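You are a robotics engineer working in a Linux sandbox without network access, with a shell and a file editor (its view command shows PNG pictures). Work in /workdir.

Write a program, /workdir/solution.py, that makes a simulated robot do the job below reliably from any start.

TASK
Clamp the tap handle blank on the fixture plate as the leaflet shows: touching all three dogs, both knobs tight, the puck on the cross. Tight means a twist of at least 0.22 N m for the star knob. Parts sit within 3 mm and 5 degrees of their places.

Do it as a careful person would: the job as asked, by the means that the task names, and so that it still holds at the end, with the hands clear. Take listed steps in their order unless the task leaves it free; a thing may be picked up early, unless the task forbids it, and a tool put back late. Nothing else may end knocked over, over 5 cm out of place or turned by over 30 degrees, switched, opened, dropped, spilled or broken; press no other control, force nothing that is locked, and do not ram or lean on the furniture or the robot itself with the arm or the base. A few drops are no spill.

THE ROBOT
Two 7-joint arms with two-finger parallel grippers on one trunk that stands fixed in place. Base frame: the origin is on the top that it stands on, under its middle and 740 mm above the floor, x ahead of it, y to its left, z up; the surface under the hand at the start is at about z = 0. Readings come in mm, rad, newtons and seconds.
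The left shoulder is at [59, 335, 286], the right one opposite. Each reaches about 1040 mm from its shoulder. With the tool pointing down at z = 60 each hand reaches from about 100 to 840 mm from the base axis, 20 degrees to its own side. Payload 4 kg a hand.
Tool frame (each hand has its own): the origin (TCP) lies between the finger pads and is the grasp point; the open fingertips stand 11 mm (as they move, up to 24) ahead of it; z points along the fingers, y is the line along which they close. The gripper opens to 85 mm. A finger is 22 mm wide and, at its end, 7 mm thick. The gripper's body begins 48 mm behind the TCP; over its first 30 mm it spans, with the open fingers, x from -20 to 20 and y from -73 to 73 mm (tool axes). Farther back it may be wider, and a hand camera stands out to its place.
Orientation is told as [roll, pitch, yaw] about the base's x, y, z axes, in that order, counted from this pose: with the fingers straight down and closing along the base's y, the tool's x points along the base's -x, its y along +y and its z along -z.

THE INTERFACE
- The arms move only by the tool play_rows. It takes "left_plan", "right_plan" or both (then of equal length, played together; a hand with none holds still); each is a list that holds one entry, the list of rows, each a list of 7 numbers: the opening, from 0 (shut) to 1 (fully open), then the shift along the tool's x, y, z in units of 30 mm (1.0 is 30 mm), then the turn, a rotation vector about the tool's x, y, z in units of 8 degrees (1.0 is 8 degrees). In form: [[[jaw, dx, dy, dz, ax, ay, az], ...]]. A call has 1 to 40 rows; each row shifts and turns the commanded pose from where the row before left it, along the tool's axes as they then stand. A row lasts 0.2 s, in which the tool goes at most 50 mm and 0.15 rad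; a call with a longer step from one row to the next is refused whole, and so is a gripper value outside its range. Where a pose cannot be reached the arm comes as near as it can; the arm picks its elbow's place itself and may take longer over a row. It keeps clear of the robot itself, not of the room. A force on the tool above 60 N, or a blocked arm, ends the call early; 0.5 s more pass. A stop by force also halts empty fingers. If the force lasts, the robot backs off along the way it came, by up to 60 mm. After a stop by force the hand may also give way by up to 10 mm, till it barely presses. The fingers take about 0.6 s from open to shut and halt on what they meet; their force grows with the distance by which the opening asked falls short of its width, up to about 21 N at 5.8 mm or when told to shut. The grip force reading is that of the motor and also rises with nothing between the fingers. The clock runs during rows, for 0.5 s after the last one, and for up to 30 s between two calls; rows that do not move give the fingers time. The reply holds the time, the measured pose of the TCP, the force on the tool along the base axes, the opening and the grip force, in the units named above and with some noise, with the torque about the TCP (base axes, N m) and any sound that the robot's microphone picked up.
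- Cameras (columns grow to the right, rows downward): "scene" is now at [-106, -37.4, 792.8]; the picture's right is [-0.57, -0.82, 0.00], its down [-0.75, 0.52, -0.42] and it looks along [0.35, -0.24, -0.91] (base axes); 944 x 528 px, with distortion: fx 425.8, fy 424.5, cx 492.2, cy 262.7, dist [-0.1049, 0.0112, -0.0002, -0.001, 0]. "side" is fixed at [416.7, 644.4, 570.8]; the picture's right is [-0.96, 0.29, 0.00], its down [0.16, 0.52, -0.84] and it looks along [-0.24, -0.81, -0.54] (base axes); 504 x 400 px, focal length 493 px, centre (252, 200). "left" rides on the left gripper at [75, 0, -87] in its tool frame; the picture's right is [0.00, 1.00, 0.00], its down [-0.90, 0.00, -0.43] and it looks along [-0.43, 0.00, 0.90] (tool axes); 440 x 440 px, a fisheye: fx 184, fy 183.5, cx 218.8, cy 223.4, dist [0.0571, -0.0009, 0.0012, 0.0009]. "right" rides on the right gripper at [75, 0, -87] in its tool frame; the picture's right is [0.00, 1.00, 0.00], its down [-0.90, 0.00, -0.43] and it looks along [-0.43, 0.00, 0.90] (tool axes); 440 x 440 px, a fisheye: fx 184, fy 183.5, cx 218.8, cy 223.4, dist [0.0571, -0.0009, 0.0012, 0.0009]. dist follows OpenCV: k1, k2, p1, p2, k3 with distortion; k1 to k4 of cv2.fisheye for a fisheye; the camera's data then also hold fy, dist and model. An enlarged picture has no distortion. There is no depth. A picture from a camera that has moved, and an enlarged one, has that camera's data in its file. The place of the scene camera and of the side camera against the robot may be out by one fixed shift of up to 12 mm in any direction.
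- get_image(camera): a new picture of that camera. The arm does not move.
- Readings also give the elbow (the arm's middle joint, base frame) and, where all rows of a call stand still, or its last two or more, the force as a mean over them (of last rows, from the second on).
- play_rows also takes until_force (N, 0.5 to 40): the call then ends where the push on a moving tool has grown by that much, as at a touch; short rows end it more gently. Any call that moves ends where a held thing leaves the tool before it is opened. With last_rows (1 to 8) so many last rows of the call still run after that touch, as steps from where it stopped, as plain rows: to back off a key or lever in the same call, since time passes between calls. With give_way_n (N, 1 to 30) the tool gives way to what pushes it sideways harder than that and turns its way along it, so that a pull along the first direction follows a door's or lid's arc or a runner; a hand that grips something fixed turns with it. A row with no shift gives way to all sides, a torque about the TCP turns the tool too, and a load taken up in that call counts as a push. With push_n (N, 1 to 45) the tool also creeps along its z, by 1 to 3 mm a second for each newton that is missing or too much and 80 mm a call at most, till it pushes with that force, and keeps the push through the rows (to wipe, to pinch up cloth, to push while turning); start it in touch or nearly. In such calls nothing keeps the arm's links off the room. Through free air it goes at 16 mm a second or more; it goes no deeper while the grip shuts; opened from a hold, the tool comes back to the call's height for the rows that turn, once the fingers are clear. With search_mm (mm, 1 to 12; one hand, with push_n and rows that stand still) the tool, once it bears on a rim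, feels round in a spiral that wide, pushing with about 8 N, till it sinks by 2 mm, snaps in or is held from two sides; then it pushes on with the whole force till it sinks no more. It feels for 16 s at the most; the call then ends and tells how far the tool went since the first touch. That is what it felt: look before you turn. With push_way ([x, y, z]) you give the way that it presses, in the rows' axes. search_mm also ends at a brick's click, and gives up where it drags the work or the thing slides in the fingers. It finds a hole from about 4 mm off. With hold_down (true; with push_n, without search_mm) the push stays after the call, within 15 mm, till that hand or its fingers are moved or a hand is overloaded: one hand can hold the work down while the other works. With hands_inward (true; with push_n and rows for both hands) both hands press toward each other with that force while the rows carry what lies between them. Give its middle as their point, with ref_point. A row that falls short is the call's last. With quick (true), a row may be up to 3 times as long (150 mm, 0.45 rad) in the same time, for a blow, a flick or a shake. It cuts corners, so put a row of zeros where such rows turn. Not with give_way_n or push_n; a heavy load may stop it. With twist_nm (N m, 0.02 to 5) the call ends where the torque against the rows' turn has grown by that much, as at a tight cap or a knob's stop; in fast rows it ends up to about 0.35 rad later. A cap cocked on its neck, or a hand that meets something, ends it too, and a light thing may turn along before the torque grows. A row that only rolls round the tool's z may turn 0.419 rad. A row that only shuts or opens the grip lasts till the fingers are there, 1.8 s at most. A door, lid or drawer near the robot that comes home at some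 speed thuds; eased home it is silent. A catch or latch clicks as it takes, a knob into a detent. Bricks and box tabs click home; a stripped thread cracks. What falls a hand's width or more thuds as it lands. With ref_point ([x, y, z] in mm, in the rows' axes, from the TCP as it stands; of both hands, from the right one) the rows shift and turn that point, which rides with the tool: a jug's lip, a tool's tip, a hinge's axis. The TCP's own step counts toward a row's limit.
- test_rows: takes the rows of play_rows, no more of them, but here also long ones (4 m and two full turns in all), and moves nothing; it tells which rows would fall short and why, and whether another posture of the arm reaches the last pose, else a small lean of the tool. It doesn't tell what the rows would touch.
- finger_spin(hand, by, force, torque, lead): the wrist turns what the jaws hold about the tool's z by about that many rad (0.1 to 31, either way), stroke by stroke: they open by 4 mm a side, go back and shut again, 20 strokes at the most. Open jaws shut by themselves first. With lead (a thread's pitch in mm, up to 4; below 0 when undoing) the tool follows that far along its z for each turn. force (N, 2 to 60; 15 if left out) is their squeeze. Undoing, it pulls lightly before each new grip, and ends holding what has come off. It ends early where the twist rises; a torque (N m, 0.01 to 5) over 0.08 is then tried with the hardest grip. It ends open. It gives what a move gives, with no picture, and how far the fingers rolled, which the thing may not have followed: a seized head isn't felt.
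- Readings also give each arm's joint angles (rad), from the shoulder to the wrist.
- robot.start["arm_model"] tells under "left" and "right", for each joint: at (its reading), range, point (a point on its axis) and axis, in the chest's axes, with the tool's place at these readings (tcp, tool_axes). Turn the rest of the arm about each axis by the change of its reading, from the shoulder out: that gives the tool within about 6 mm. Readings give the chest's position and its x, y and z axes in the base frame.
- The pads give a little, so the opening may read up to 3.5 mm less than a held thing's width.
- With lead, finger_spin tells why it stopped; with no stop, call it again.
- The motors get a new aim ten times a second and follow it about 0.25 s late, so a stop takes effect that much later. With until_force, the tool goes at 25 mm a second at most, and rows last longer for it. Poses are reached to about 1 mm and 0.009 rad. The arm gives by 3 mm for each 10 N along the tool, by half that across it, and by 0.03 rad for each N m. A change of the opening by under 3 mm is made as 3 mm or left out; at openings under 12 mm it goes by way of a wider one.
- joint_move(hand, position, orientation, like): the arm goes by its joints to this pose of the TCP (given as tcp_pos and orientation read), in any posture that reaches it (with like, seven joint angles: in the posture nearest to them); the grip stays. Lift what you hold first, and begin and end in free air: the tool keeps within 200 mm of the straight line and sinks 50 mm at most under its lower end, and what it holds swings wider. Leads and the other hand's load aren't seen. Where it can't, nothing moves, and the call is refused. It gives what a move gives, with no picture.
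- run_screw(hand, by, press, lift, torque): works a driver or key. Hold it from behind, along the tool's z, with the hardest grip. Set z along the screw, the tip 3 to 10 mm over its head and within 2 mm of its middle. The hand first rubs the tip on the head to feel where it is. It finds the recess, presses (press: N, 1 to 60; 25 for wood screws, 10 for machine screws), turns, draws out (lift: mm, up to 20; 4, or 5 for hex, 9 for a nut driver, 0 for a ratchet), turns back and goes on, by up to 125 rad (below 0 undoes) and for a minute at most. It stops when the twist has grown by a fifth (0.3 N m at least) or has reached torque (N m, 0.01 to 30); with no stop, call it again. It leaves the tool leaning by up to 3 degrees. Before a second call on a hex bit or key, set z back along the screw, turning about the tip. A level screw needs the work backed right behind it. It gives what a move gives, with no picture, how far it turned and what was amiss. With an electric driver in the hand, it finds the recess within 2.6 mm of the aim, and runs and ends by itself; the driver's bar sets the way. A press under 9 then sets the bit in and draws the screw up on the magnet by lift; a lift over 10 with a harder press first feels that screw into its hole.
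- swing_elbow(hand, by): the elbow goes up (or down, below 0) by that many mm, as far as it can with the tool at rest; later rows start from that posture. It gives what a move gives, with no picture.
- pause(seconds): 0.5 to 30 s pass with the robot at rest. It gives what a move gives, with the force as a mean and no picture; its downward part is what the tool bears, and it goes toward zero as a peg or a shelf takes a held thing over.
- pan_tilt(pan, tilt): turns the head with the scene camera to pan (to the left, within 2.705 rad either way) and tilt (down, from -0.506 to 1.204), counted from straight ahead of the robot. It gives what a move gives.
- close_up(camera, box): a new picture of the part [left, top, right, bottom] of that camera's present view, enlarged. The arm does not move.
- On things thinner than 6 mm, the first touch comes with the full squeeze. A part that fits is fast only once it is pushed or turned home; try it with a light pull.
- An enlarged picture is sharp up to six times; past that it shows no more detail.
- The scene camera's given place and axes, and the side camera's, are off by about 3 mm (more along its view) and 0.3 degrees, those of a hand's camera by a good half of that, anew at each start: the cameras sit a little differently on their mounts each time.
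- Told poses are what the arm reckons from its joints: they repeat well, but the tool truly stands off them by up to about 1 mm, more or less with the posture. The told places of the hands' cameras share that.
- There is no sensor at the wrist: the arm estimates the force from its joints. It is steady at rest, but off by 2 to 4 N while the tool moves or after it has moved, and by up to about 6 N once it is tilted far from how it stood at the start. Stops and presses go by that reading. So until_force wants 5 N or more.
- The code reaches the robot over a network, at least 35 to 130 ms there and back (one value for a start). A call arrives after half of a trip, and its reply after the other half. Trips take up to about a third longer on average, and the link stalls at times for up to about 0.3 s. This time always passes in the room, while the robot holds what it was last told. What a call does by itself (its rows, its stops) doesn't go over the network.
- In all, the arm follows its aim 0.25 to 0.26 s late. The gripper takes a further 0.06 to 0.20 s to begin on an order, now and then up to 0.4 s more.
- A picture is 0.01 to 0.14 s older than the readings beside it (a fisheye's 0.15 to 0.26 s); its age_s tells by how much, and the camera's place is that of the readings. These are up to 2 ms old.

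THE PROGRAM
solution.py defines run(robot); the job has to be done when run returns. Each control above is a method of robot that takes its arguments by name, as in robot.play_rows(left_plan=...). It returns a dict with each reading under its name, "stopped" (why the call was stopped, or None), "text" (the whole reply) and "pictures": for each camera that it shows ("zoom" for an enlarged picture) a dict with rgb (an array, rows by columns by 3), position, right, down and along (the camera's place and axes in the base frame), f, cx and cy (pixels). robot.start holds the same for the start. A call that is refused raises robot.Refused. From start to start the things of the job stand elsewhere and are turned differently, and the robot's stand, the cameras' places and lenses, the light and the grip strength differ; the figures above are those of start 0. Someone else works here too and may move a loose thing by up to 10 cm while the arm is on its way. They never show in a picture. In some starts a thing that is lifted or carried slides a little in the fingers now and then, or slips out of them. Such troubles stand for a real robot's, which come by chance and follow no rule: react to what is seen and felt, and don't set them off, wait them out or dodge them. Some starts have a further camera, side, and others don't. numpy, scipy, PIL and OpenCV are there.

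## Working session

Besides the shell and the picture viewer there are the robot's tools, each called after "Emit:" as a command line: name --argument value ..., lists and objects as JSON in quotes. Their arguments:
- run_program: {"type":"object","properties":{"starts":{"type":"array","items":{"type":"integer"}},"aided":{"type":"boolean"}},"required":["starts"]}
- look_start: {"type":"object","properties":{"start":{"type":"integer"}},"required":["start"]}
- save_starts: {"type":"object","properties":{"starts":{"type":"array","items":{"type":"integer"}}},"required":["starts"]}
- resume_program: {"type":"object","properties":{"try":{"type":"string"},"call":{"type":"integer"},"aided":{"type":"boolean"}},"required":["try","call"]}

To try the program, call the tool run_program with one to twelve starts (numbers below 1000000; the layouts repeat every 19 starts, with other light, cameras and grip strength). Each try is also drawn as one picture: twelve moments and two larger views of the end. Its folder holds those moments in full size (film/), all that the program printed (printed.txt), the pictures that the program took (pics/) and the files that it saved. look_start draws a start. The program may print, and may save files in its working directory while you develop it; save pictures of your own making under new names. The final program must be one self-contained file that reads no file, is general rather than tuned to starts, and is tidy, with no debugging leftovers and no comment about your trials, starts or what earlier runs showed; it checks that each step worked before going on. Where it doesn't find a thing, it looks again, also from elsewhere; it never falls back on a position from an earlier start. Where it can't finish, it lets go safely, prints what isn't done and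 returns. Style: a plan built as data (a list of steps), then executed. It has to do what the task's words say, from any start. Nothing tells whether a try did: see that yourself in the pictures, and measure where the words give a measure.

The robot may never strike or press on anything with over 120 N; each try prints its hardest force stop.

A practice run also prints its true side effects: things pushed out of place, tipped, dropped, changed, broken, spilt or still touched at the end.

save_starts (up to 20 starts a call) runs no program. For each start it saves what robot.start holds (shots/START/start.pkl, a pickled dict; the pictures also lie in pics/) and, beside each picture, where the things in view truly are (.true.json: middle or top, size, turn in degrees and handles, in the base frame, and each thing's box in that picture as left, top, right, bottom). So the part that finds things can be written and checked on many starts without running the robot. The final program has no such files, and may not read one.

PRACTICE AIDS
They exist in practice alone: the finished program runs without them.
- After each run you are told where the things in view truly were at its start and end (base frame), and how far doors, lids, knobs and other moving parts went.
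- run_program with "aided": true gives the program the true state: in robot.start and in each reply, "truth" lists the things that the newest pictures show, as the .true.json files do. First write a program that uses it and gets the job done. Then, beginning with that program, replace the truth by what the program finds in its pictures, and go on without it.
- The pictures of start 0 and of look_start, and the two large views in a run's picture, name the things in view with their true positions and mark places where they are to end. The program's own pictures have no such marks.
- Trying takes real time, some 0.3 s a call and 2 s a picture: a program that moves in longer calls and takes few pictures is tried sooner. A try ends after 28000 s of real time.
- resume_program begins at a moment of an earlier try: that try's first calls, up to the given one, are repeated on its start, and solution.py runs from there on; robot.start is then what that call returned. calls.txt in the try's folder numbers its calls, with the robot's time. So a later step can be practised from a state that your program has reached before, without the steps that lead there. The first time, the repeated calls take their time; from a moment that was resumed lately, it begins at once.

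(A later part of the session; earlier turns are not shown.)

View /workdir/runs/002_start0/pics/001_zoom.png

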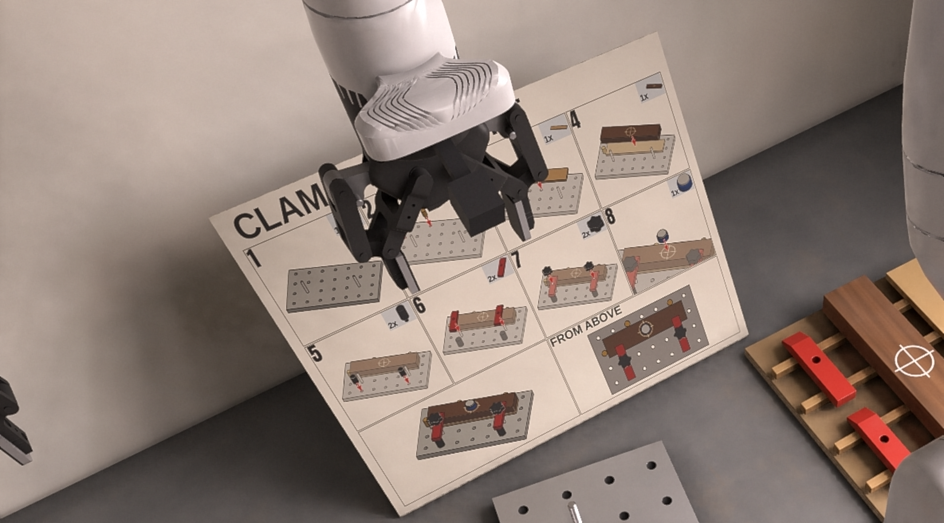

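View /workdir/runs/002_start0/pics/002_zoom.png

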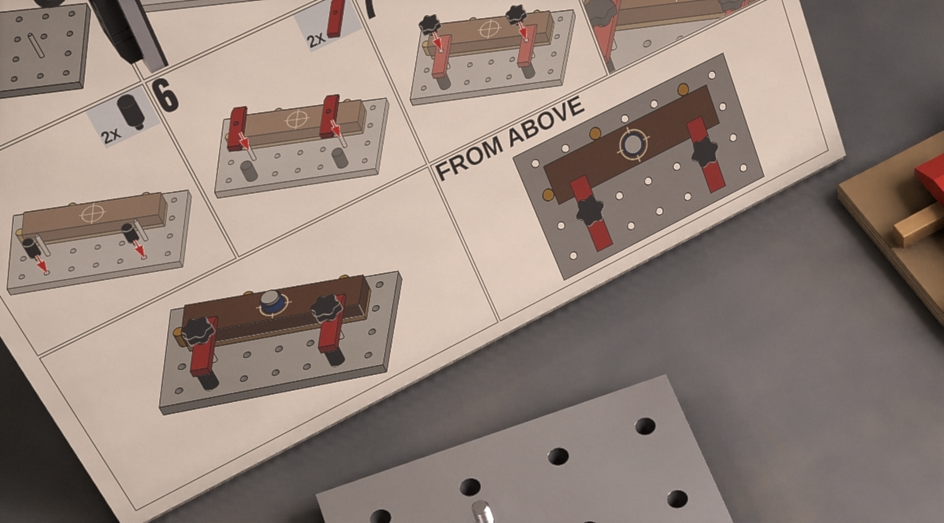

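View /workdir/runs/002_start0/pics/003_zoom.png

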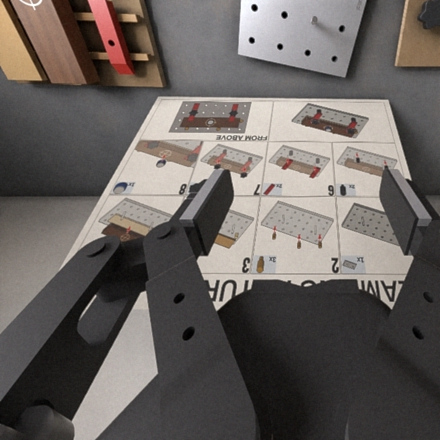

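View /workdir/runs/002_start0/pics/004_zoom.png

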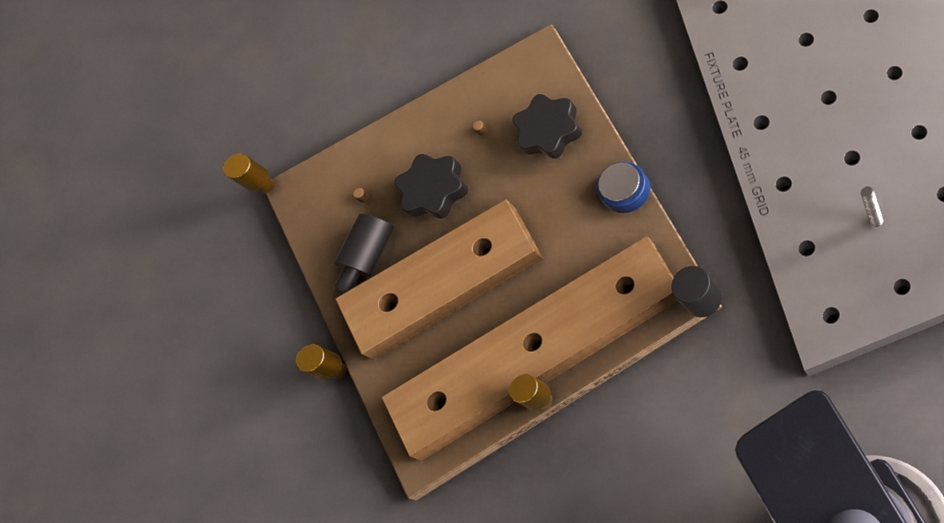

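View /workdir/runs/002_start0/film.png

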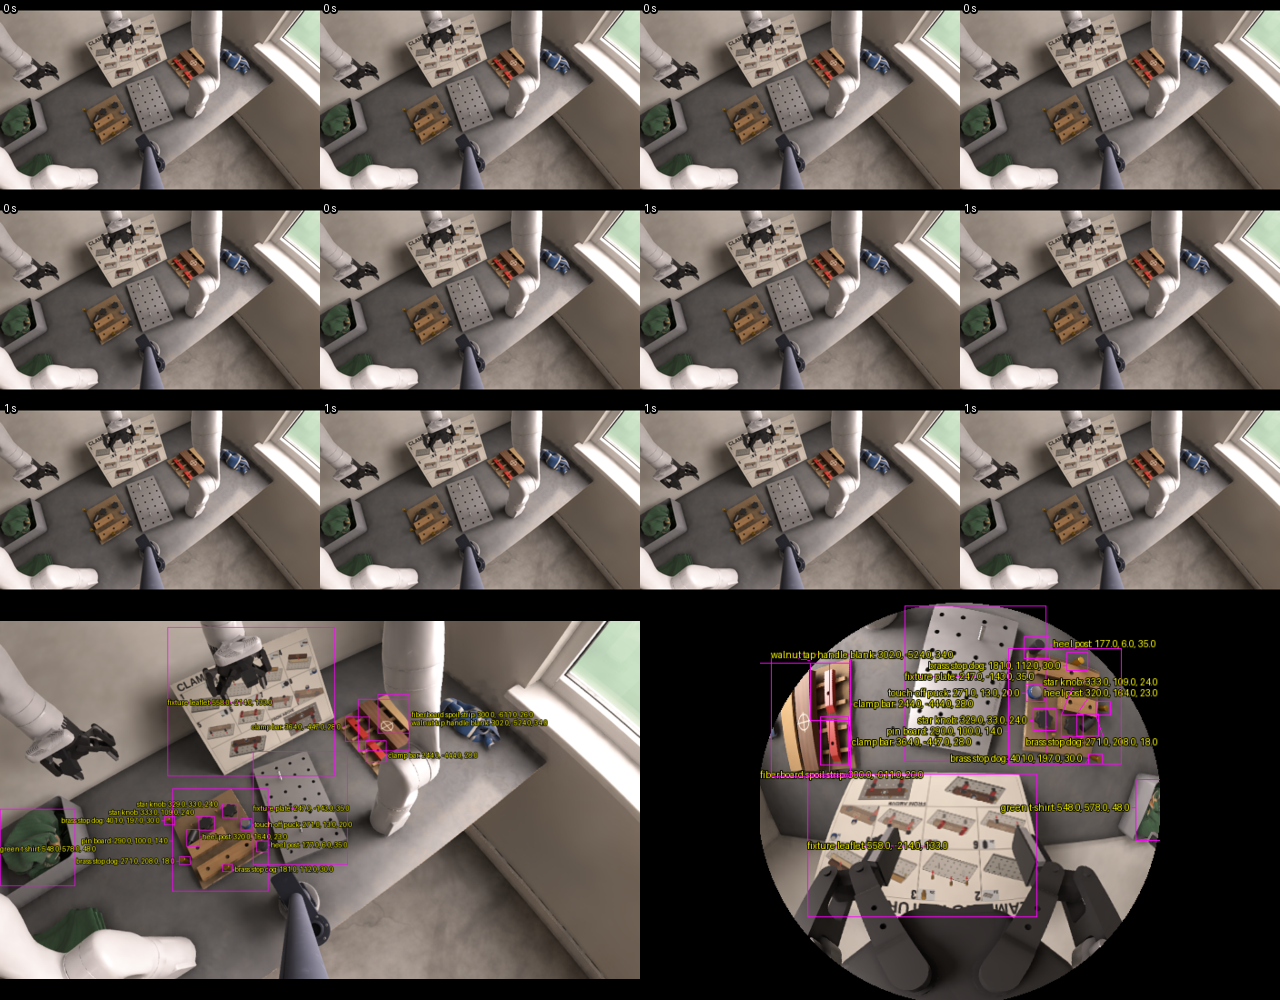

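```bash
cd /workdir; mkdir -p dev; cat > dev/truth.py <<'E'
import json,glob,pickle
def truth(i):
    out=[]
    for c in ['scene','side','left','right']:
        try: t=json.load(open(f'/workdir/shots/{i}/pics/000_{c}.true.json'))['things']
        except Exception: continue
        for x in t:
            if not any(o['name']==x['name'] and o['centre']==x['centre'] for o in out): out.append(x)
    return out
if __name__=='__main__':
  for i in range(19):
    s=pickle.load(open(f'/workdir/shots/{i}/start.pkl','rb'))
    print('--',i,s['left_tcp_pos'],s['right_tcp_pos'],s['head pan, tilt'],s['pictures']['scene']['position'])
    T=truth(i)
    sh={'fixture plate':'PL','brass stop dog':'dog','fiberboard spoil strip':'strip','walnut tap handle blank':'blank','touch-off puck':'puck','heel post':'post','clamp bar':'bar','star knob':'knob','fixture leaflet':'leaf','pin board':'board'}
    L=[]
    for x in sorted(T,key=lambda x:x['name']):
        if x['name'] in sh: L.append(f"{sh[x['name']]}({x['centre'][0]:.0f},{x['centre'][1]:.0f},{x['centre'][2]:.0f};{x['yaw']:.0f}"+(f" T{x['tilt']}" if x['tilt'] else '')+")")
    print(' '.join(L))
E
python3 dev/truth.py
```

```text
-- 0 [489.8, 236.2, 255.7] [434.6, -151.0, 296.5] [-0.606, 1.136] [-106.   -37.4  792.8]
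dog(181,112,30;21) dog(401,197,30;150) dog(271,208,18;-171) bar(244,-444,28;-91) bar(364,-447,28;-91) strip(300,-611,26;-1) leaf(558,-214,133;-91) PL(247,-143,35;168) post(177,6,35;-9) post(320,164,23;40 T90) board(290,100,14;-90) knob(333,109,24;-9) knob(329,33,24;-134) puck(271,13,20;-90) blank(302,-524,34;-1)
-- 1 [477.1, 407.5, 252.8] [376.2, -1.4, 309.9] [-0.105, 1.201] [-100.1   -6.3  788.8]
dog(207,187,30;-170) dog(319,103,18;-36) dog(133,220,30;78) bar(230,-382,28;-89) bar(350,-381,28;-89) strip(291,-547,26;1) leaf(511,-91,133;-86) PL(220,-100,35;-90) post(170,323,15;39 T100) post(295,229,23;-94 T90) knob(346,173,24;70) knob(279,173,24;-151) puck(282,100,14;-95 T30) blank(290,-460,34;1)
-- 2 [474.5, 387.8, 301.3] [372.5, -53.2, 326.1] [-0.234, 1.148] [-97.1 -15.  792.1]
dog(284,282,30;72) dog(279,244,30;173) dog(269,103,30;-154) bar(259,-376,28;-92) bar(379,-380,28;-92) strip(315,-543,26;-2) leaf(497,-72,133;-86) PL(220,-100,35;-90) post(90,264,11;-93 T90) post(271,145,35;-169) knob(364,263,24;-146) knob(218,136,24;83) puck(322,105,20;-11) blank(317,-456,34;-2)
-- 3 [399.6, 227.1, 342.4] [419.0, -189.5, 329.1] [-0.209, 1.201] [-101.1  -12.6  788.8]
dog(235,293,8;180 T90) dog(413,150,18;43) dog(245,154,30;-118) bar(251,-390,28;-92) bar(371,-393,28;-92) strip(306,-556,26;-2) leaf(570,-167,133;-89) PL(270,-150,35;-90) post(193,258,23;80) post(279,52,35;165) board(290,150,14;-90) knob(426,208,14;49 T48) knob(164,97,12;40 T3) puck(332,40,15;-7 T33) blank(309,-469,34;-2)
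-- 4 [480.6, 253.2, 269.4] [438.0, -140.3, 335.8] [-0.332, 1.025] [-89.6 -24.2 800.7]
dog(413,222,18;-102) dog(332,171,30;-69) dog(366,61,30;-9) bar(247,-375,28;-89) bar(367,-373,28;-89) strip(310,-539,26;1) leaf(568,-98,133;-88) PL(270,-150,35;-90) post(167,201,23;128) post(427,177,14;-74 T66) board(290,150,14;-90) knob(194,261,12;-75 T3) knob(277,59,24;-34) puck(245,193,20;67) blank(308,-452,34;1)
-- 5 [407.4, 213.6, 348.8] [497.8, -218.7, 286.7] [-0.187, 1.07] [-90.2 -13.2 797.4]
dog(262,41,18;-121) dog(220,258,18;22) dog(405,9,8;1 T90) bar(231,-392,28;-90) bar(351,-391,28;-90) strip(292,-557,26;0) leaf(569,-278,133;-93) PL(270,-150,35;-90) post(271,262,15;178 T100) post(404,103,35;166) board(290,150,14;-90) knob(373,228,24;27) knob(386,157,24;-86) puck(314,64,20;33) blank(292,-470,34;0)
-- 6 [475.0, 263.5, 299.2] [437.7, -140.3, 302.8] [-0.424, 1.175] [-103.1  -25.7  790.3]
dog(308,258,18;156) dog(246,191,30;11) dog(340,53,30;-25) bar(249,-399,28;-94) bar(369,-406,28;-94) strip(298,-567,26;-4) leaf(573,-186,133;-89) PL(232,-144,35;-83) post(415,44,23;45) post(193,52,35;7) board(290,150,14;-90) knob(389,216,24;72) knob(401,114,24;-97) puck(290,102,20;100) blank(304,-480,34;-4)
-- 7 [428.9, 165.6, 291.8] [484.6, -246.7, 334.5] [-0.253, 1.127] [-95.8 -16.7 793.4]
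dog(123,94,18;117) dog(177,3,18;103) dog(358,167,30;85) bar(173,-460,28;-84) bar(293,-448,28;-84) strip(249,-618,26;6) leaf(486,-123,133;-90) PL(220,-200,35;-90) post(156,221,15;33 T100) post(353,-65,11;174 T90) board(244,108,14;-91) knob(300,170,24;-121) knob(300,31,24;109) puck(214,65,20;107) blank(241,-532,34;6)
-- 8 [411.5, 505.9, 314.2] [373.2, 45.2, 292.7] [-0.175, 1.103] [-92.7 -11.9 795. ]
dog(268,141,18;80) dog(160,214,13;-78 T106) dog(169,346,18;-98) bar(235,-290,28;-91) bar(355,-292,28;-91) strip(293,-456,26;-1) leaf(569,26,133;-89) PL(232,-108,35;176) post(242,272,31;20 T43) post(197,139,15;39 T100) board(290,250,14;-90) knob(360,300,24;90) knob(390,169,24;-85) puck(364,359,15;80 T38) blank(294,-369,34;-1)
-- 9 [416.4, 468.8, 302.5] [375.2, -15.3, 263.5] [-0.278, 1.183] [-100.8  -16.8  789.7]
dog(246,235,30;-98) dog(263,349,30;93) dog(312,189,30;-41) bar(266,-333,28;-90) bar(386,-334,28;-90) strip(325,-498,26;0) leaf(560,-50,133;-90) PL(266,-75,35;-26) post(317,246,35;-98) post(244,168,35;126) board(290,250,14;-90) knob(367,325,24;-45) knob(388,225,24;-75) puck(206,357,16;81 T44) blank(325,-411,34;0)
-- 10 [415.9, 196.2, 343.1] [444.7, -118.4, 245.5] [-0.489, 1.114] [-100.4  -31.6  794.2]
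dog(240,176,30;-84) dog(180,62,30;-179) dog(265,112,30;128) bar(236,-379,28;-88) bar(356,-376,28;-88) strip(300,-542,26;2) leaf(574,-94,133;-92) PL(265,-97,35;170) post(265,26,11;71 T90) post(167,101,23;19) board(290,150,14;-90) knob(369,219,24;76) knob(384,144,24;149) puck(346,55,20;-170) blank(297,-455,34;2)
-- 11 [380.0, 258.8, 334.7] [446.4, -108.3, 280.7] [-0.115, 1.201] [-100.2   -6.9  788.8]
dog(288,42,18;-178) dog(244,174,27;101 T50) dog(224,256,18;56) bar(246,-382,28;-94) bar(366,-390,28;-94) strip(295,-551,26;-4) leaf(567,-93,133;-94) PL(270,-150,35;-90) post(249,36,14;17 T99) post(166,241,23;53) board(290,150,14;-90) knob(353,219,24;-97) knob(378,40,18;-91 T55) puck(390,121,20;-55) blank(301,-464,34;-4)
-- 12 [355.0, 516.8, 350.2] [375.0, 20.9, 331.7] [-0.255, 1.178] [-99.8 -15.7 790.1]
dog(168,268,18;111) dog(321,200,30;86) dog(349,157,30;-46) bar(279,-323,28;-90) bar(399,-322,28;-90) strip(339,-488,26;0) leaf(573,-2,133;-92) PL(252,-29,35;-166) post(288,106,11;15 T90) post(203,347,35;79) board(290,250,14;-90) knob(396,328,24;-6) knob(373,222,24;162) puck(307,360,15;132 T35) blank(339,-401,34;0)
-- 13 [431.8, 157.8, 305.8] [480.5, -254.0, 255.5] [-0.297, 1.089] [-93.6 -20.3 796. ]
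dog(157,140,18;70) dog(231,178,30;99) dog(264,23,30;170) bar(245,-443,28;-90) bar(365,-443,28;-90) strip(304,-608,26;0) leaf(553,-98,133;-92) PL(270,-200,35;-90) post(234,132,31;-15 T43) post(188,192,23;-33) board(285,92,14;-86) knob(382,189,24;180) knob(357,66,24;94) puck(366,5,20;170) blank(304,-521,34;0)
-- 14 [410.3, 439.2, 335.7] [374.3, -36.6, 315.9] [-0.131, 1.134] [-94.8  -8.6 792.8]
dog(184,353,30;92) dog(243,290,27;-20 T50) dog(133,228,8;-96 T90) bar(221,-297,28;-82) bar(340,-281,28;-82) strip(303,-452,26;8) leaf(570,-15,133;-90) PL(268,-79,35;164) post(455,248,11;85 T90) post(138,209,11;85 T90) board(286,248,14;-94) knob(392,321,24;-12) knob(357,189,24;-145) puck(279,140,16;-82 T40) blank(291,-366,34;8)
-- 15 [435.4, 148.1, 292.1] [423.1, -180.2, 340.5] [-0.616, 1.161] [-108.1  -36.8  791.2]
dog(264,188,30;13) dog(116,31,18;-74) dog(217,4,30;-101) bar(198,-452,28;-97) bar(318,-466,28;-97) strip(238,-623,26;-7) leaf(518,-145,133;-93) PL(220,-200,35;-90) post(210,211,15;-11 T100) post(166,196,35;107) board(240,100,14;-90) knob(326,212,12;-126 T3) knob(337,73,24;150) puck(257,20,20;8) blank(248,-537,34;-7)
-- 16 [443.3, 122.7, 305.9] [425.0, -174.9, 346.8] [-0.508, 1.201] [-107.4  -29.2  788.8]
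dog(287,19,30;-143) dog(193,-8,18;140) dog(211,26,30;59) bar(200,-440,28;-90) bar(320,-440,28;-90) strip(260,-605,26;0) leaf(502,-162,133;-94) PL(220,-200,35;-90) post(180,91,35;-139) post(291,163,35;172) board(225,100,14;-88) knob(260,103,24;178) knob(351,95,12;-174 T3) puck(352,7,16;43 T38) blank(260,-518,34;0)
-- 17 [437.0, 323.3, 335.7] [376.5, 1.7, 280.6] [-0.482, 1.073] [-97.4 -32.7 797. ]
dog(194,83,22;156 T72) dog(343,110,30;-63) dog(264,180,30;32) bar(250,-376,28;-90) bar(370,-375,28;-90) strip(311,-540,26;0) leaf(495,-67,133;-91) PL(184,-91,35;-90) post(278,244,35;-58) post(94,140,11;91 T90) board(246,189,14;-88) knob(349,231,24;94) knob(317,162,24;92) puck(220,147,20;12) blank(310,-453,34;0)
-- 18 [429.5, 333.4, 352.7] [456.7, -54.2, 264.5] [-0.223, 1.04] [-88.6 -16.2 799.5]
dog(169,242,18;7) dog(160,174,13;102 T107) dog(246,192,30;-72) bar(232,-336,28;-91) bar(352,-337,28;-91) strip(289,-502,26;-1) leaf(568,-43,133;-88) PL(270,-100,35;-90) post(200,296,35;-66) post(333,121,35;-147) board(290,200,14;-90) knob(418,115,12;66 T3) knob(321,177,24;-90) puck(278,74,14;-12 T121) blank(291,-415,34;-1)
```

```bash
cd /workdir; cat > solution.py <<'E'
import numpy as np
def run(robot):
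    for box in [[345,60,435,125],[405,50,495,115],[455,40,545,105],[510,35,600,100],[355,115,445,180],[405,105,495,170],[455,95,545,160],[505,90,595,155],[380,160,480,220],[480,140,585,205]]:
        r=robot.close_up(camera="scene", box=box)
    r=robot.close_up(camera="scene", box=[440,200,660,345])
    r=robot.close_up(camera="scene", box=[610,150,790,260])
E
```

```text
(no output)
```

Emit:
run_program --starts '[7]' --aided true

```text
start 7: the program ran to its end; ended at 1 s after 12 calls; force stops 0; side effects: none; picture: runs/003_start7/film.png
truly, at the start (base frame, mm): fixture plate middle [220.0, -200.0, 35.0], turned -90.0 degrees; brass stop dog middle [123.0, 94.0, 18.0], turned 117.0 degrees; brass stop dog middle [177.0, 3.0, 18.0], turned 103.0 degrees; brass stop dog middle [358.0, 167.0, 30.0], turned 85.0 degrees; fiberboard spoil strip middle [249.0, -618.0, 26.0], turned 6.0 degrees; walnut tap handle blank middle [241.0, -532.0, 34.0], turned 6.0 degrees; touch-off puck middle [214.0, 65.0, 20.0], turned 107.0 degrees; heel post middle [156.0, 221.0, 15.0], turned 33.0 degrees; clamp bar middle [173.0, -460.0, 28.0], turned -84.0 degrees; heel post middle [353.0, -65.0, 11.0], turned 174.0 degrees; clamp bar middle [293.0, -448.0, 28.0], turned -84.0 degrees; star knob middle [300.0, 170.0, 24.0], turned -121.0 degrees; star knob middle [300.0, 31.0, 24.0], turned 109.0 degrees; fixture leaflet middle [486.0, -123.0, 133.0], turned -90.0 degrees; pin board middle [244.0, 108.0, 14.0], turned -91.0 degrees
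truly, at the end (base frame, mm): fixture plate middle [220.0, -200.0, 35.0], turned -90.0 degrees; brass stop dog middle [123.0, 94.0, 18.0], turned 117.0 degrees; brass stop dog middle [177.0, 3.0, 18.0], turned 103.0 degrees; brass stop dog middle [358.0, 167.0, 30.0], turned 85.0 degrees; fiberboard spoil strip middle [249.0, -618.0, 26.0], turned 6.0 degrees; walnut tap handle blank middle [241.0, -532.0, 34.0], turned 6.0 degrees; touch-off puck middle [214.0, 65.0, 20.0], turned 107.0 degrees; heel post middle [156.0, 221.0, 15.0], turned 33.0 degrees; clamp bar middle [173.0, -460.0, 28.0], turned -84.0 degrees; heel post middle [353.0, -65.0, 11.0], turned 174.0 degrees; clamp bar middle [293.0, -448.0, 28.0], turned -84.0 degrees; star knob middle [300.0, 170.0, 24.0], turned -121.0 degrees; star knob middle [300.0, 31.0, 24.0], turned 109.0 degrees; fixture leaflet middle [486.0, -123.0, 133.0], turned -90.0 degrees; pin board middle [244.0, 108.0, 14.0], turned -91.0 degrees
```

```bash
cd /workdir; cat > dev/mont.py <<'E'
import sys
from PIL import Image, ImageDraw
def mont(files,out,cols=3,w=None,label=True):
    ims=[Image.open(f).convert('RGB') if isinstance(f,str) else Image.fromarray(f) for f in files]
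    if w: ims=[i.resize((w,int(i.height*w/i.width)),Image.LANCZOS) for i in ims]
    W=max(i.width for i in ims);H=max(i.height for i in ims)
    rows=(len(ims)+cols-1)//cols
    M=Image.new('RGB',(W*cols,H*rows))
    d=ImageDraw.Draw(M)
    for k,i in enumerate(ims):
        M.paste(i,((k%cols)*W,(k//cols)*H))
        if label and isinstance(files[k],str): d.text(((k%cols)*W+3,(k//cols)*H+3),files[k].split('/')[-1],fill=(255,255,0))
    M.save(out)
if __name__=='__main__':
    mont(sys.argv[4:],sys.argv[1],int(sys.argv[2]),int(sys.argv[3]) or None)
E
P=runs/003_start7/pics; python3 dev/mont.py pics/a.png 2 0 $P/00[1-4]_zoom.png;  python3 dev/mont.py pics/b.png 2 0 $P/00[5-8]_zoom.png; python3 dev/mont.py pics/c.png 2 0 $P/009_zoom.png $P/01[0-2]_zoom.png
```

```text
(no output)
```

View /workdir/pics/a.png

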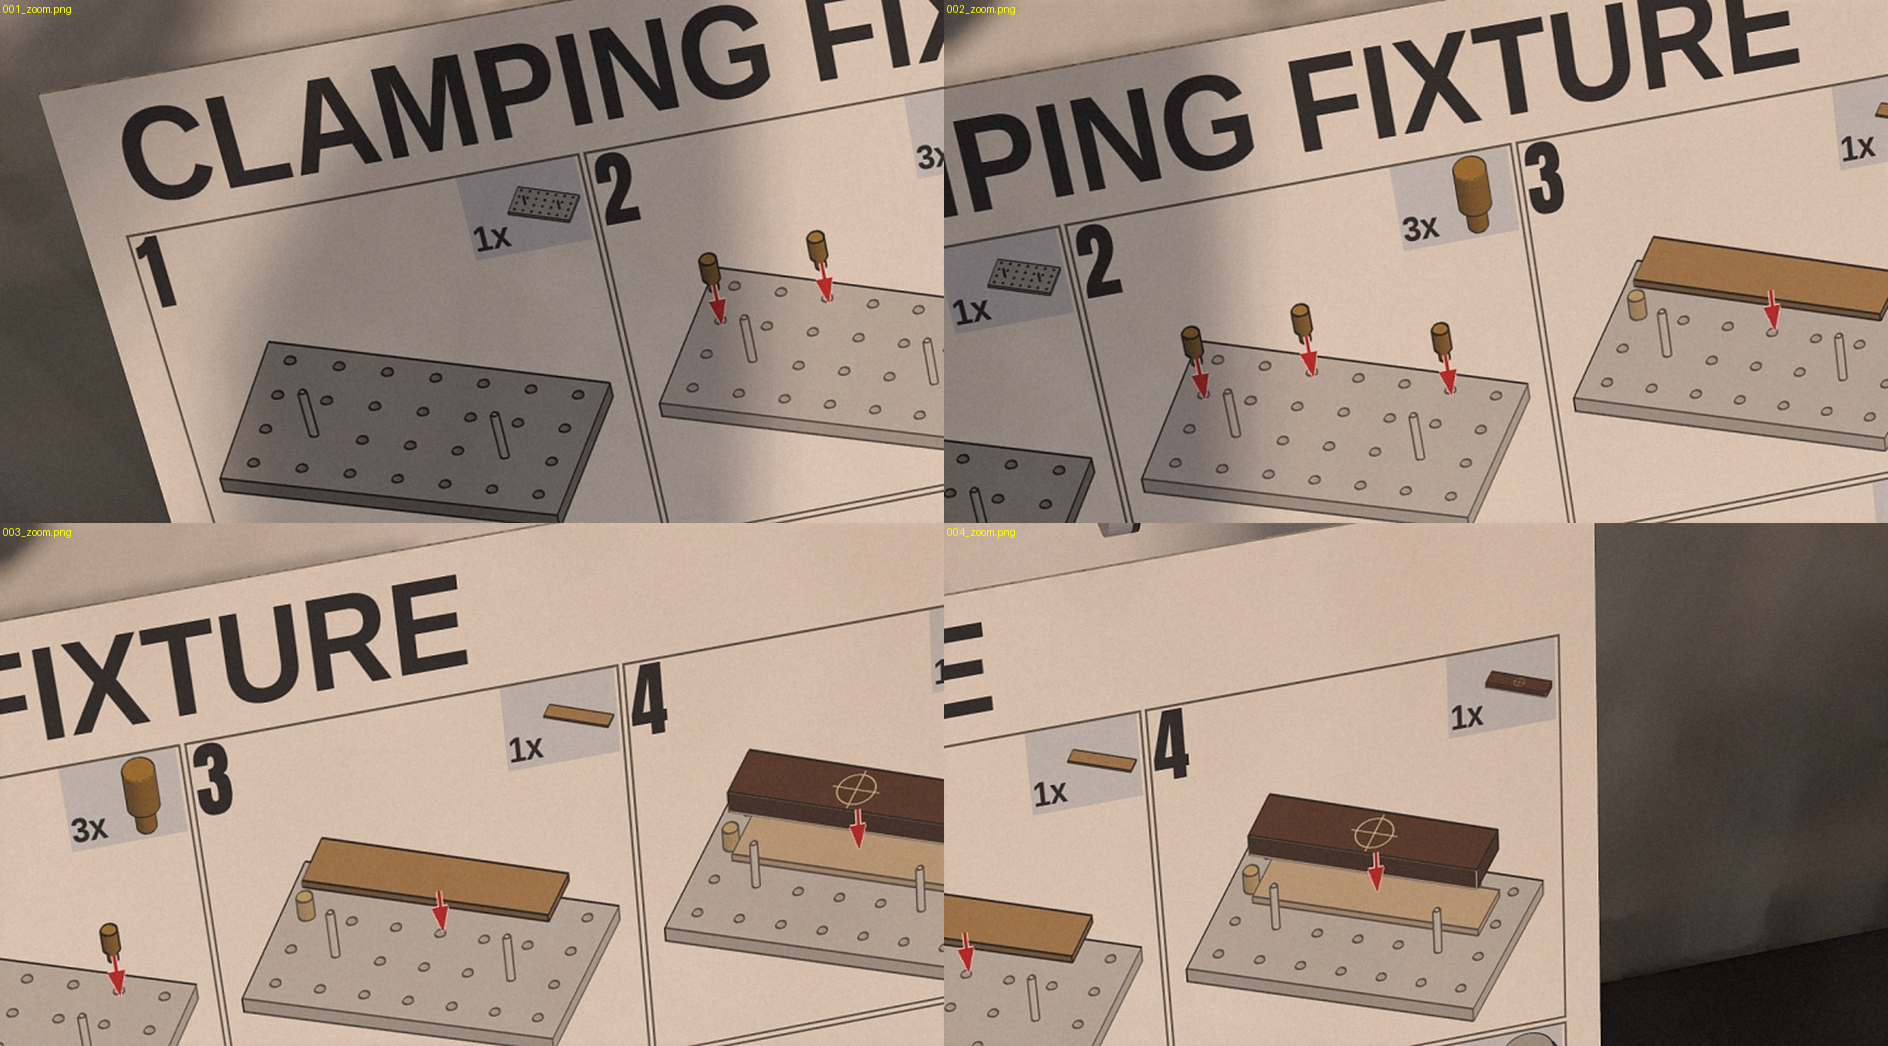

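View /workdir/pics/b.png

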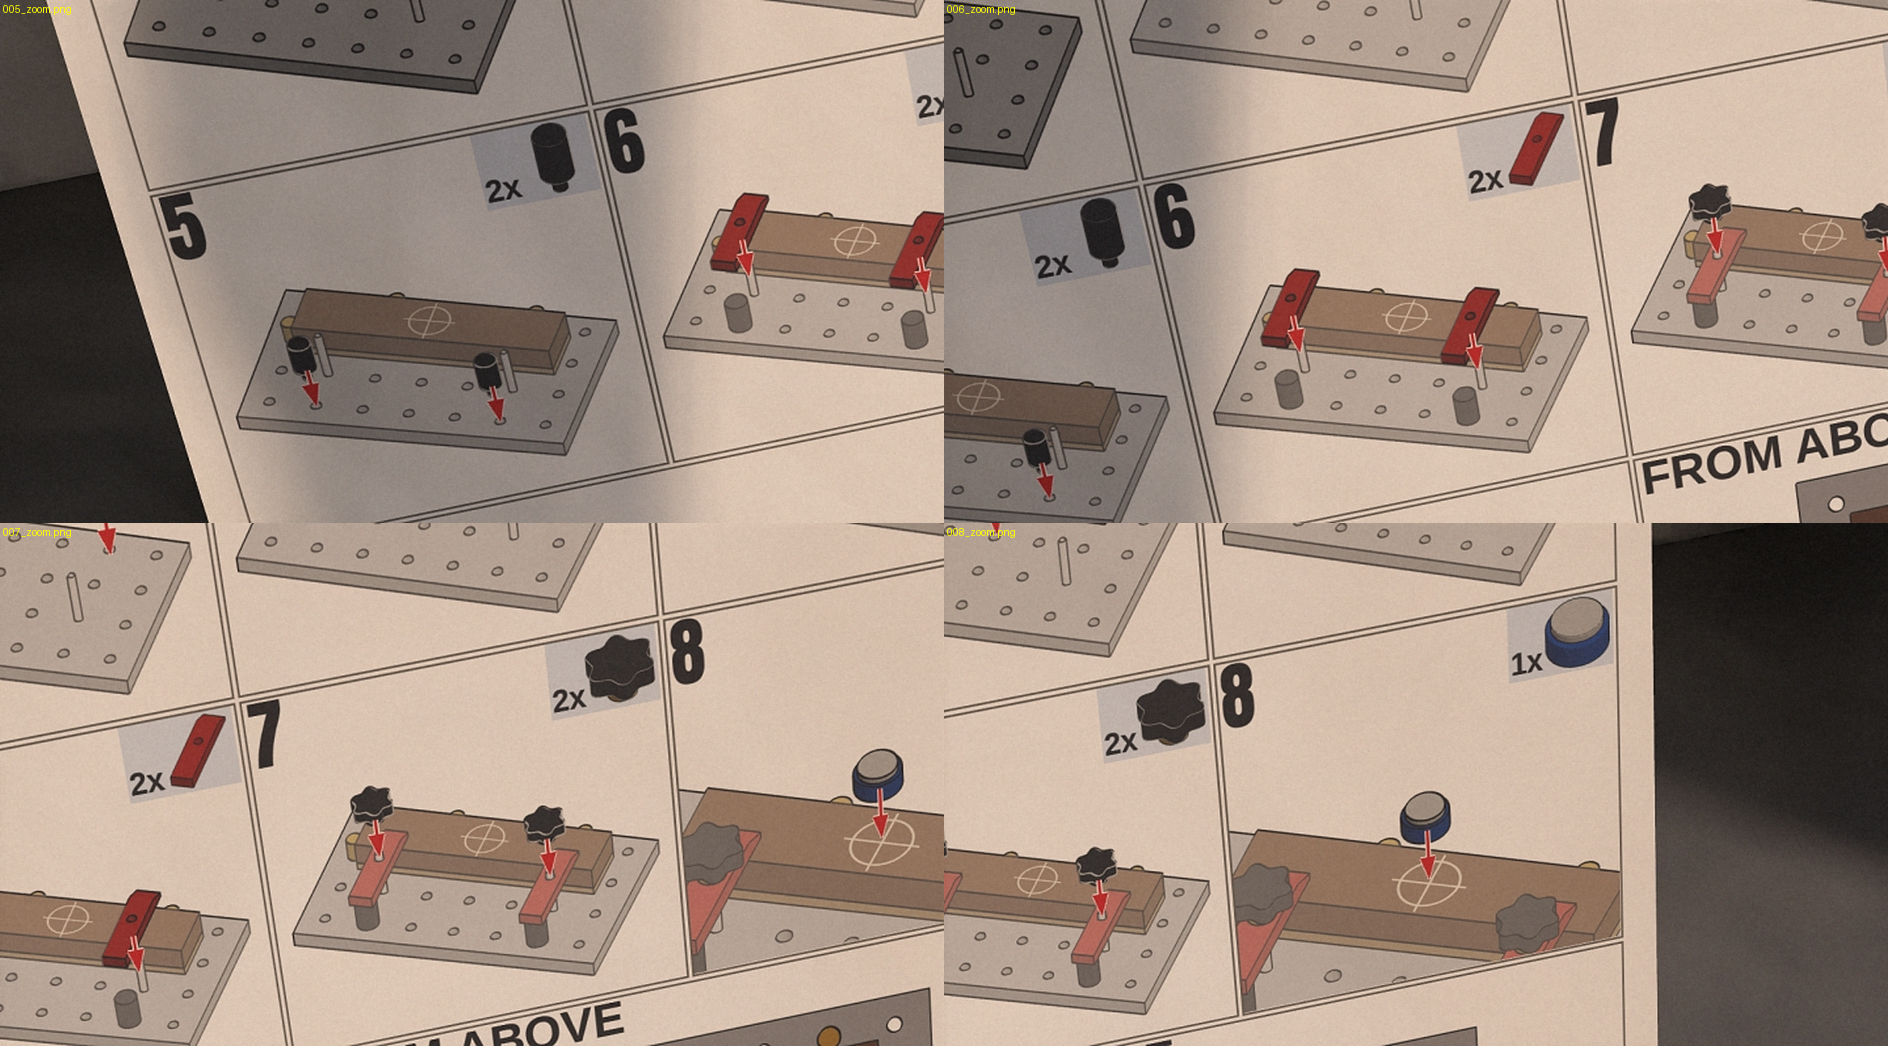

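View /workdir/pics/c.png

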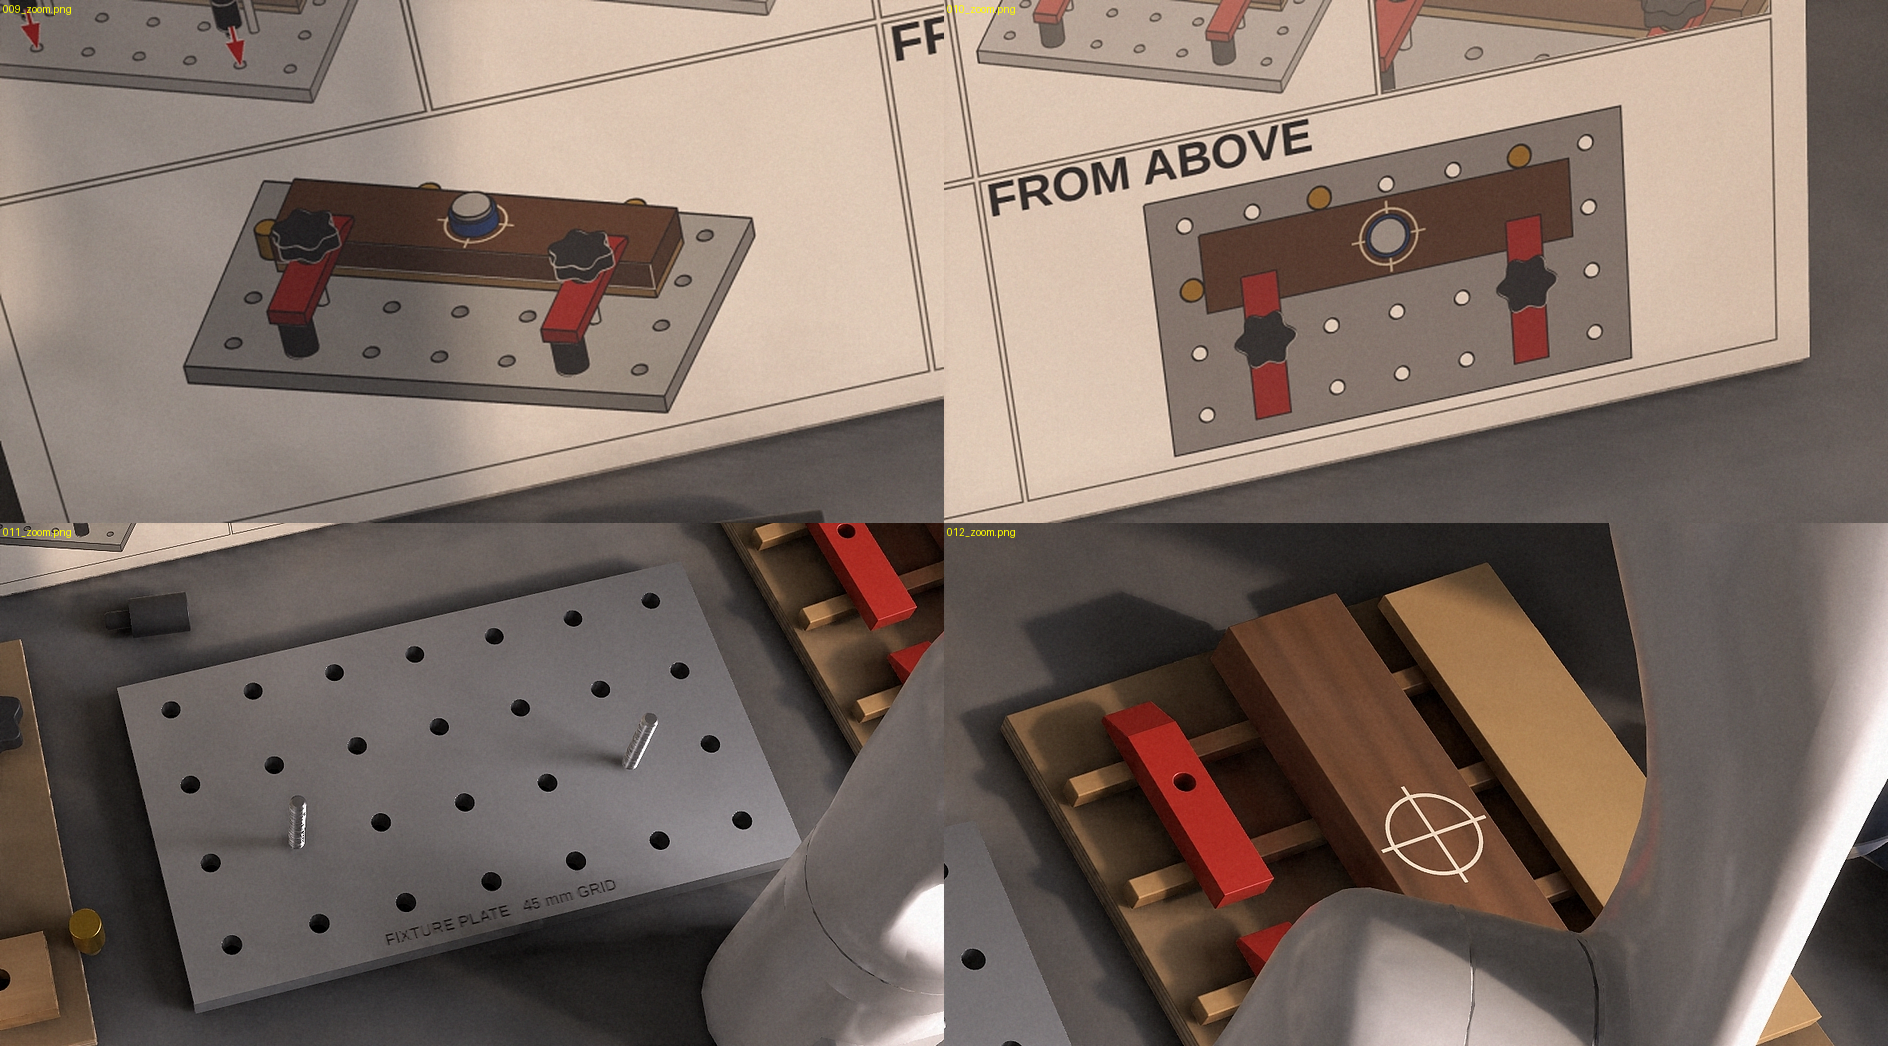

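```bash
cd /workdir; cat > dev/base.py <<'E'
import numpy as np, time, pickle, os, sys
from scipy.spatial.transform import Rotation as Rot
R0=np.diag([-1.,1,-1])
def rpy2R(o): return Rot.from_euler('xyz',o).as_matrix()@R0
def R2rpy(R): return Rot.from_matrix(R@R0).as_euler('xyz')
def unit(v):
    v=np.asarray(v,float); return v/np.linalg.norm(v)
def Rz(d): return Rot.from_euler('z',d,degrees=True).as_matrix()
def Ry(d): return Rot.from_euler('y',d,degrees=True).as_matrix()
def Rx(d): return Rot.from_euler('x',d,degrees=True).as_matrix()
class X:
    def __init__(s,robot):
        s.robot=robot; s.r=robot.start; s.jaw={h:min(1,s.r[h+'_width']/85) for h in('left','right')}; s.log=[]
    def pose(s,h): return np.array(s.r[h+'_tcp_pos'],float),rpy2R(s.r[h+'_orientation'])
    def rows(s,h,p,R,jaw,step=40,astep=0.13,frm=None):
        p0,Ra=frm or s.pose(h)
        rv=Rot.from_matrix(Ra.T@R).as_rotvec()
        n=max(1,int(np.ceil(max(np.linalg.norm(p-p0)/step,np.linalg.norm(rv)/astep))))
        out=[];Rc=Ra
        for i in range(n):
            d=Rc.T@(p-p0)/n
            out.append([jaw,*(d/30),*(rv/n/np.radians(8))]); Rc=Rc@Rot.from_rotvec(rv/n).as_matrix()
        return [[float(x) for x in r] for r in out]
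    def play(s,h,rows,**k):
        for i in range(0,len(rows),40):
            t=time.time()
            s.r=s.robot.play_rows(**{h+'_plan':[rows[i:i+40]]},**k)
        return s.r
    def move(s,h,p,R=None,jaw=None,step=40,astep=0.13,**k):
        if R is None: R=s.pose(h)[1]
        if jaw is not None: s.jaw[h]=jaw
        p=np.array(p,float)
        s.play(h,s.rows(h,p,R,s.jaw[h],step,astep),**k)
        q,Q=s.pose(h)
        print(f"move {h} to {p.round(1)} err {(q-p).round(1)} {np.degrees(Rot.from_matrix(Q@R.T).as_rotvec()).round(2)} F {s.r[h+'_wrist_force']} w {s.r[h+'_width']} q {s.r[h+'_joint angles']} t {s.r['time_s']} stop {s.r['stopped']}")
        return s.r
    def grip(s,h,w):
        s.jaw[h]=w/85
        s.play(h,[[s.jaw[h],0,0,0,0,0,0]])
        print('grip',h,w,'->',s.r[h+'_width'],s.r[h+'_finger_force'],s.r[h+'_wrist_force'],s.r[h+'_tcp_pos'])
    def zoom(s,cam,pt,half,tag=None):
        import cv2
        c=dict(s.robot.start['pictures'][cam])
        if cam in('left','right'):
            p,R=s.pose(cam)
            c['position']=p+R@np.array([75,0,-87.]); c['right']=R@np.array([0,1.,0]); c['down']=R@np.array([-.9027,0,-.4303]); c['along']=R@np.array([-.4303,0,.9027])
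        v=np.array([c['right'],c['down'],c['along']])@(np.array(pt)-c['position'])
        r=np.hypot(v[0],v[1]); th=np.arctan2(r,v[2])
        if c.get('model')=='fisheye':
            k=c['dist']; d=th*(1+k[0]*th**2+k[1]*th**4+k[2]*th**6+k[3]*th**8)
        elif c.get('model')=='radial':
            k=c['dist']; t=np.tan(th); d=t*(1+k[0]*t*t+k[1]*t**4)
        else: d=np.tan(th)
        u=c['cx']+c['f']*d*v[0]/r; w=c['cy']+c['f']*d*v[1]/r
        H,W=c['rgb'].shape[:2]; hh=half*H/W
        box=[max(0,u-half),max(0,w-hh),min(W,u+half),min(H,w+hh)]
        r=s.robot.close_up(camera=cam,box=[int(round(b)) for b in box])
        s.log.append(dict(tag=tag,cam=cam,pic=r['pictures']['zoom'],pose={h:s.pose(h) for h in('left','right')},truth=r.get('truth'),box=box))
        return r
    def save(s): pickle.dump(s.log,open('log.pkl','wb'))
    def truth(s,name,cam='scene'):
        r=s.robot.get_image(camera=cam)
        return [t for t in r['truth'] if name in t['name']]
E
cat > dev/e1.py <<'E'
def run(robot):
    x=X(robot)
    print(os.getcwd(), os.path.exists('/workdir/dev/base.py'))
    t=time.time(); r=x.move('left',[330,130,200],R0); print(time.time()-t, r.keys(), r['pictures'].keys() if r.get('pictures') else None); print(r['text'])
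    t=time.time(); r=robot.get_image(camera='left'); print(time.time()-t, r.keys()); print(r['text']); print({k:v for k,v in r['pictures']['left'].items() if k!='rgb'})
    t=time.time(); r=robot.test_rows(left_plan=[[[1,0,0,3,0,0,0],[1,8,5,0,0,0,0],[1,0,0,0,0,0,-11]]]); print(time.time()-t,r)
    # side views of the parts
    x.move('left',[345,150,110],R0)
    r=x.zoom('left',[320,164,23],45,'post'); print(r['text']); print({k:v for k,v in r['pictures']['zoom'].items() if k!='rgb'})
    x.zoom('left',[333,109,24],45,'knob')
    x.zoom('left',[401,197,30],37,'dog')
    x.zoom('left',[271,208,18],37,'dog')
    x.zoom('left',[329,33,24],37,'knob')
    x.zoom('left',[271,13,20],37,'puck')
    x.move('left',[330,330,120],R0)
    x.move('left',[330,330,60],R0)
    x.zoom('left',[401,197,30],37,'dog')
    x.zoom('left',[271,208,18],37,'dog')
    robot.get_image(camera='left')
    x.zoom('side',[401,197,30],42,'dog')
    x.zoom('side',[333,109,24],42,'knob')
    x.zoom('side',[271,13,20],42,'puck')
    x.zoom('side',[177,6,35],42,'post')
    x.zoom('side',[320,330,140],150,'hand')
    x.zoom('scene',[320,330,140],150,'hand')
    x.save()
E
cat dev/base.py dev/e1.py > solution.py
```

```text
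(no output)
```

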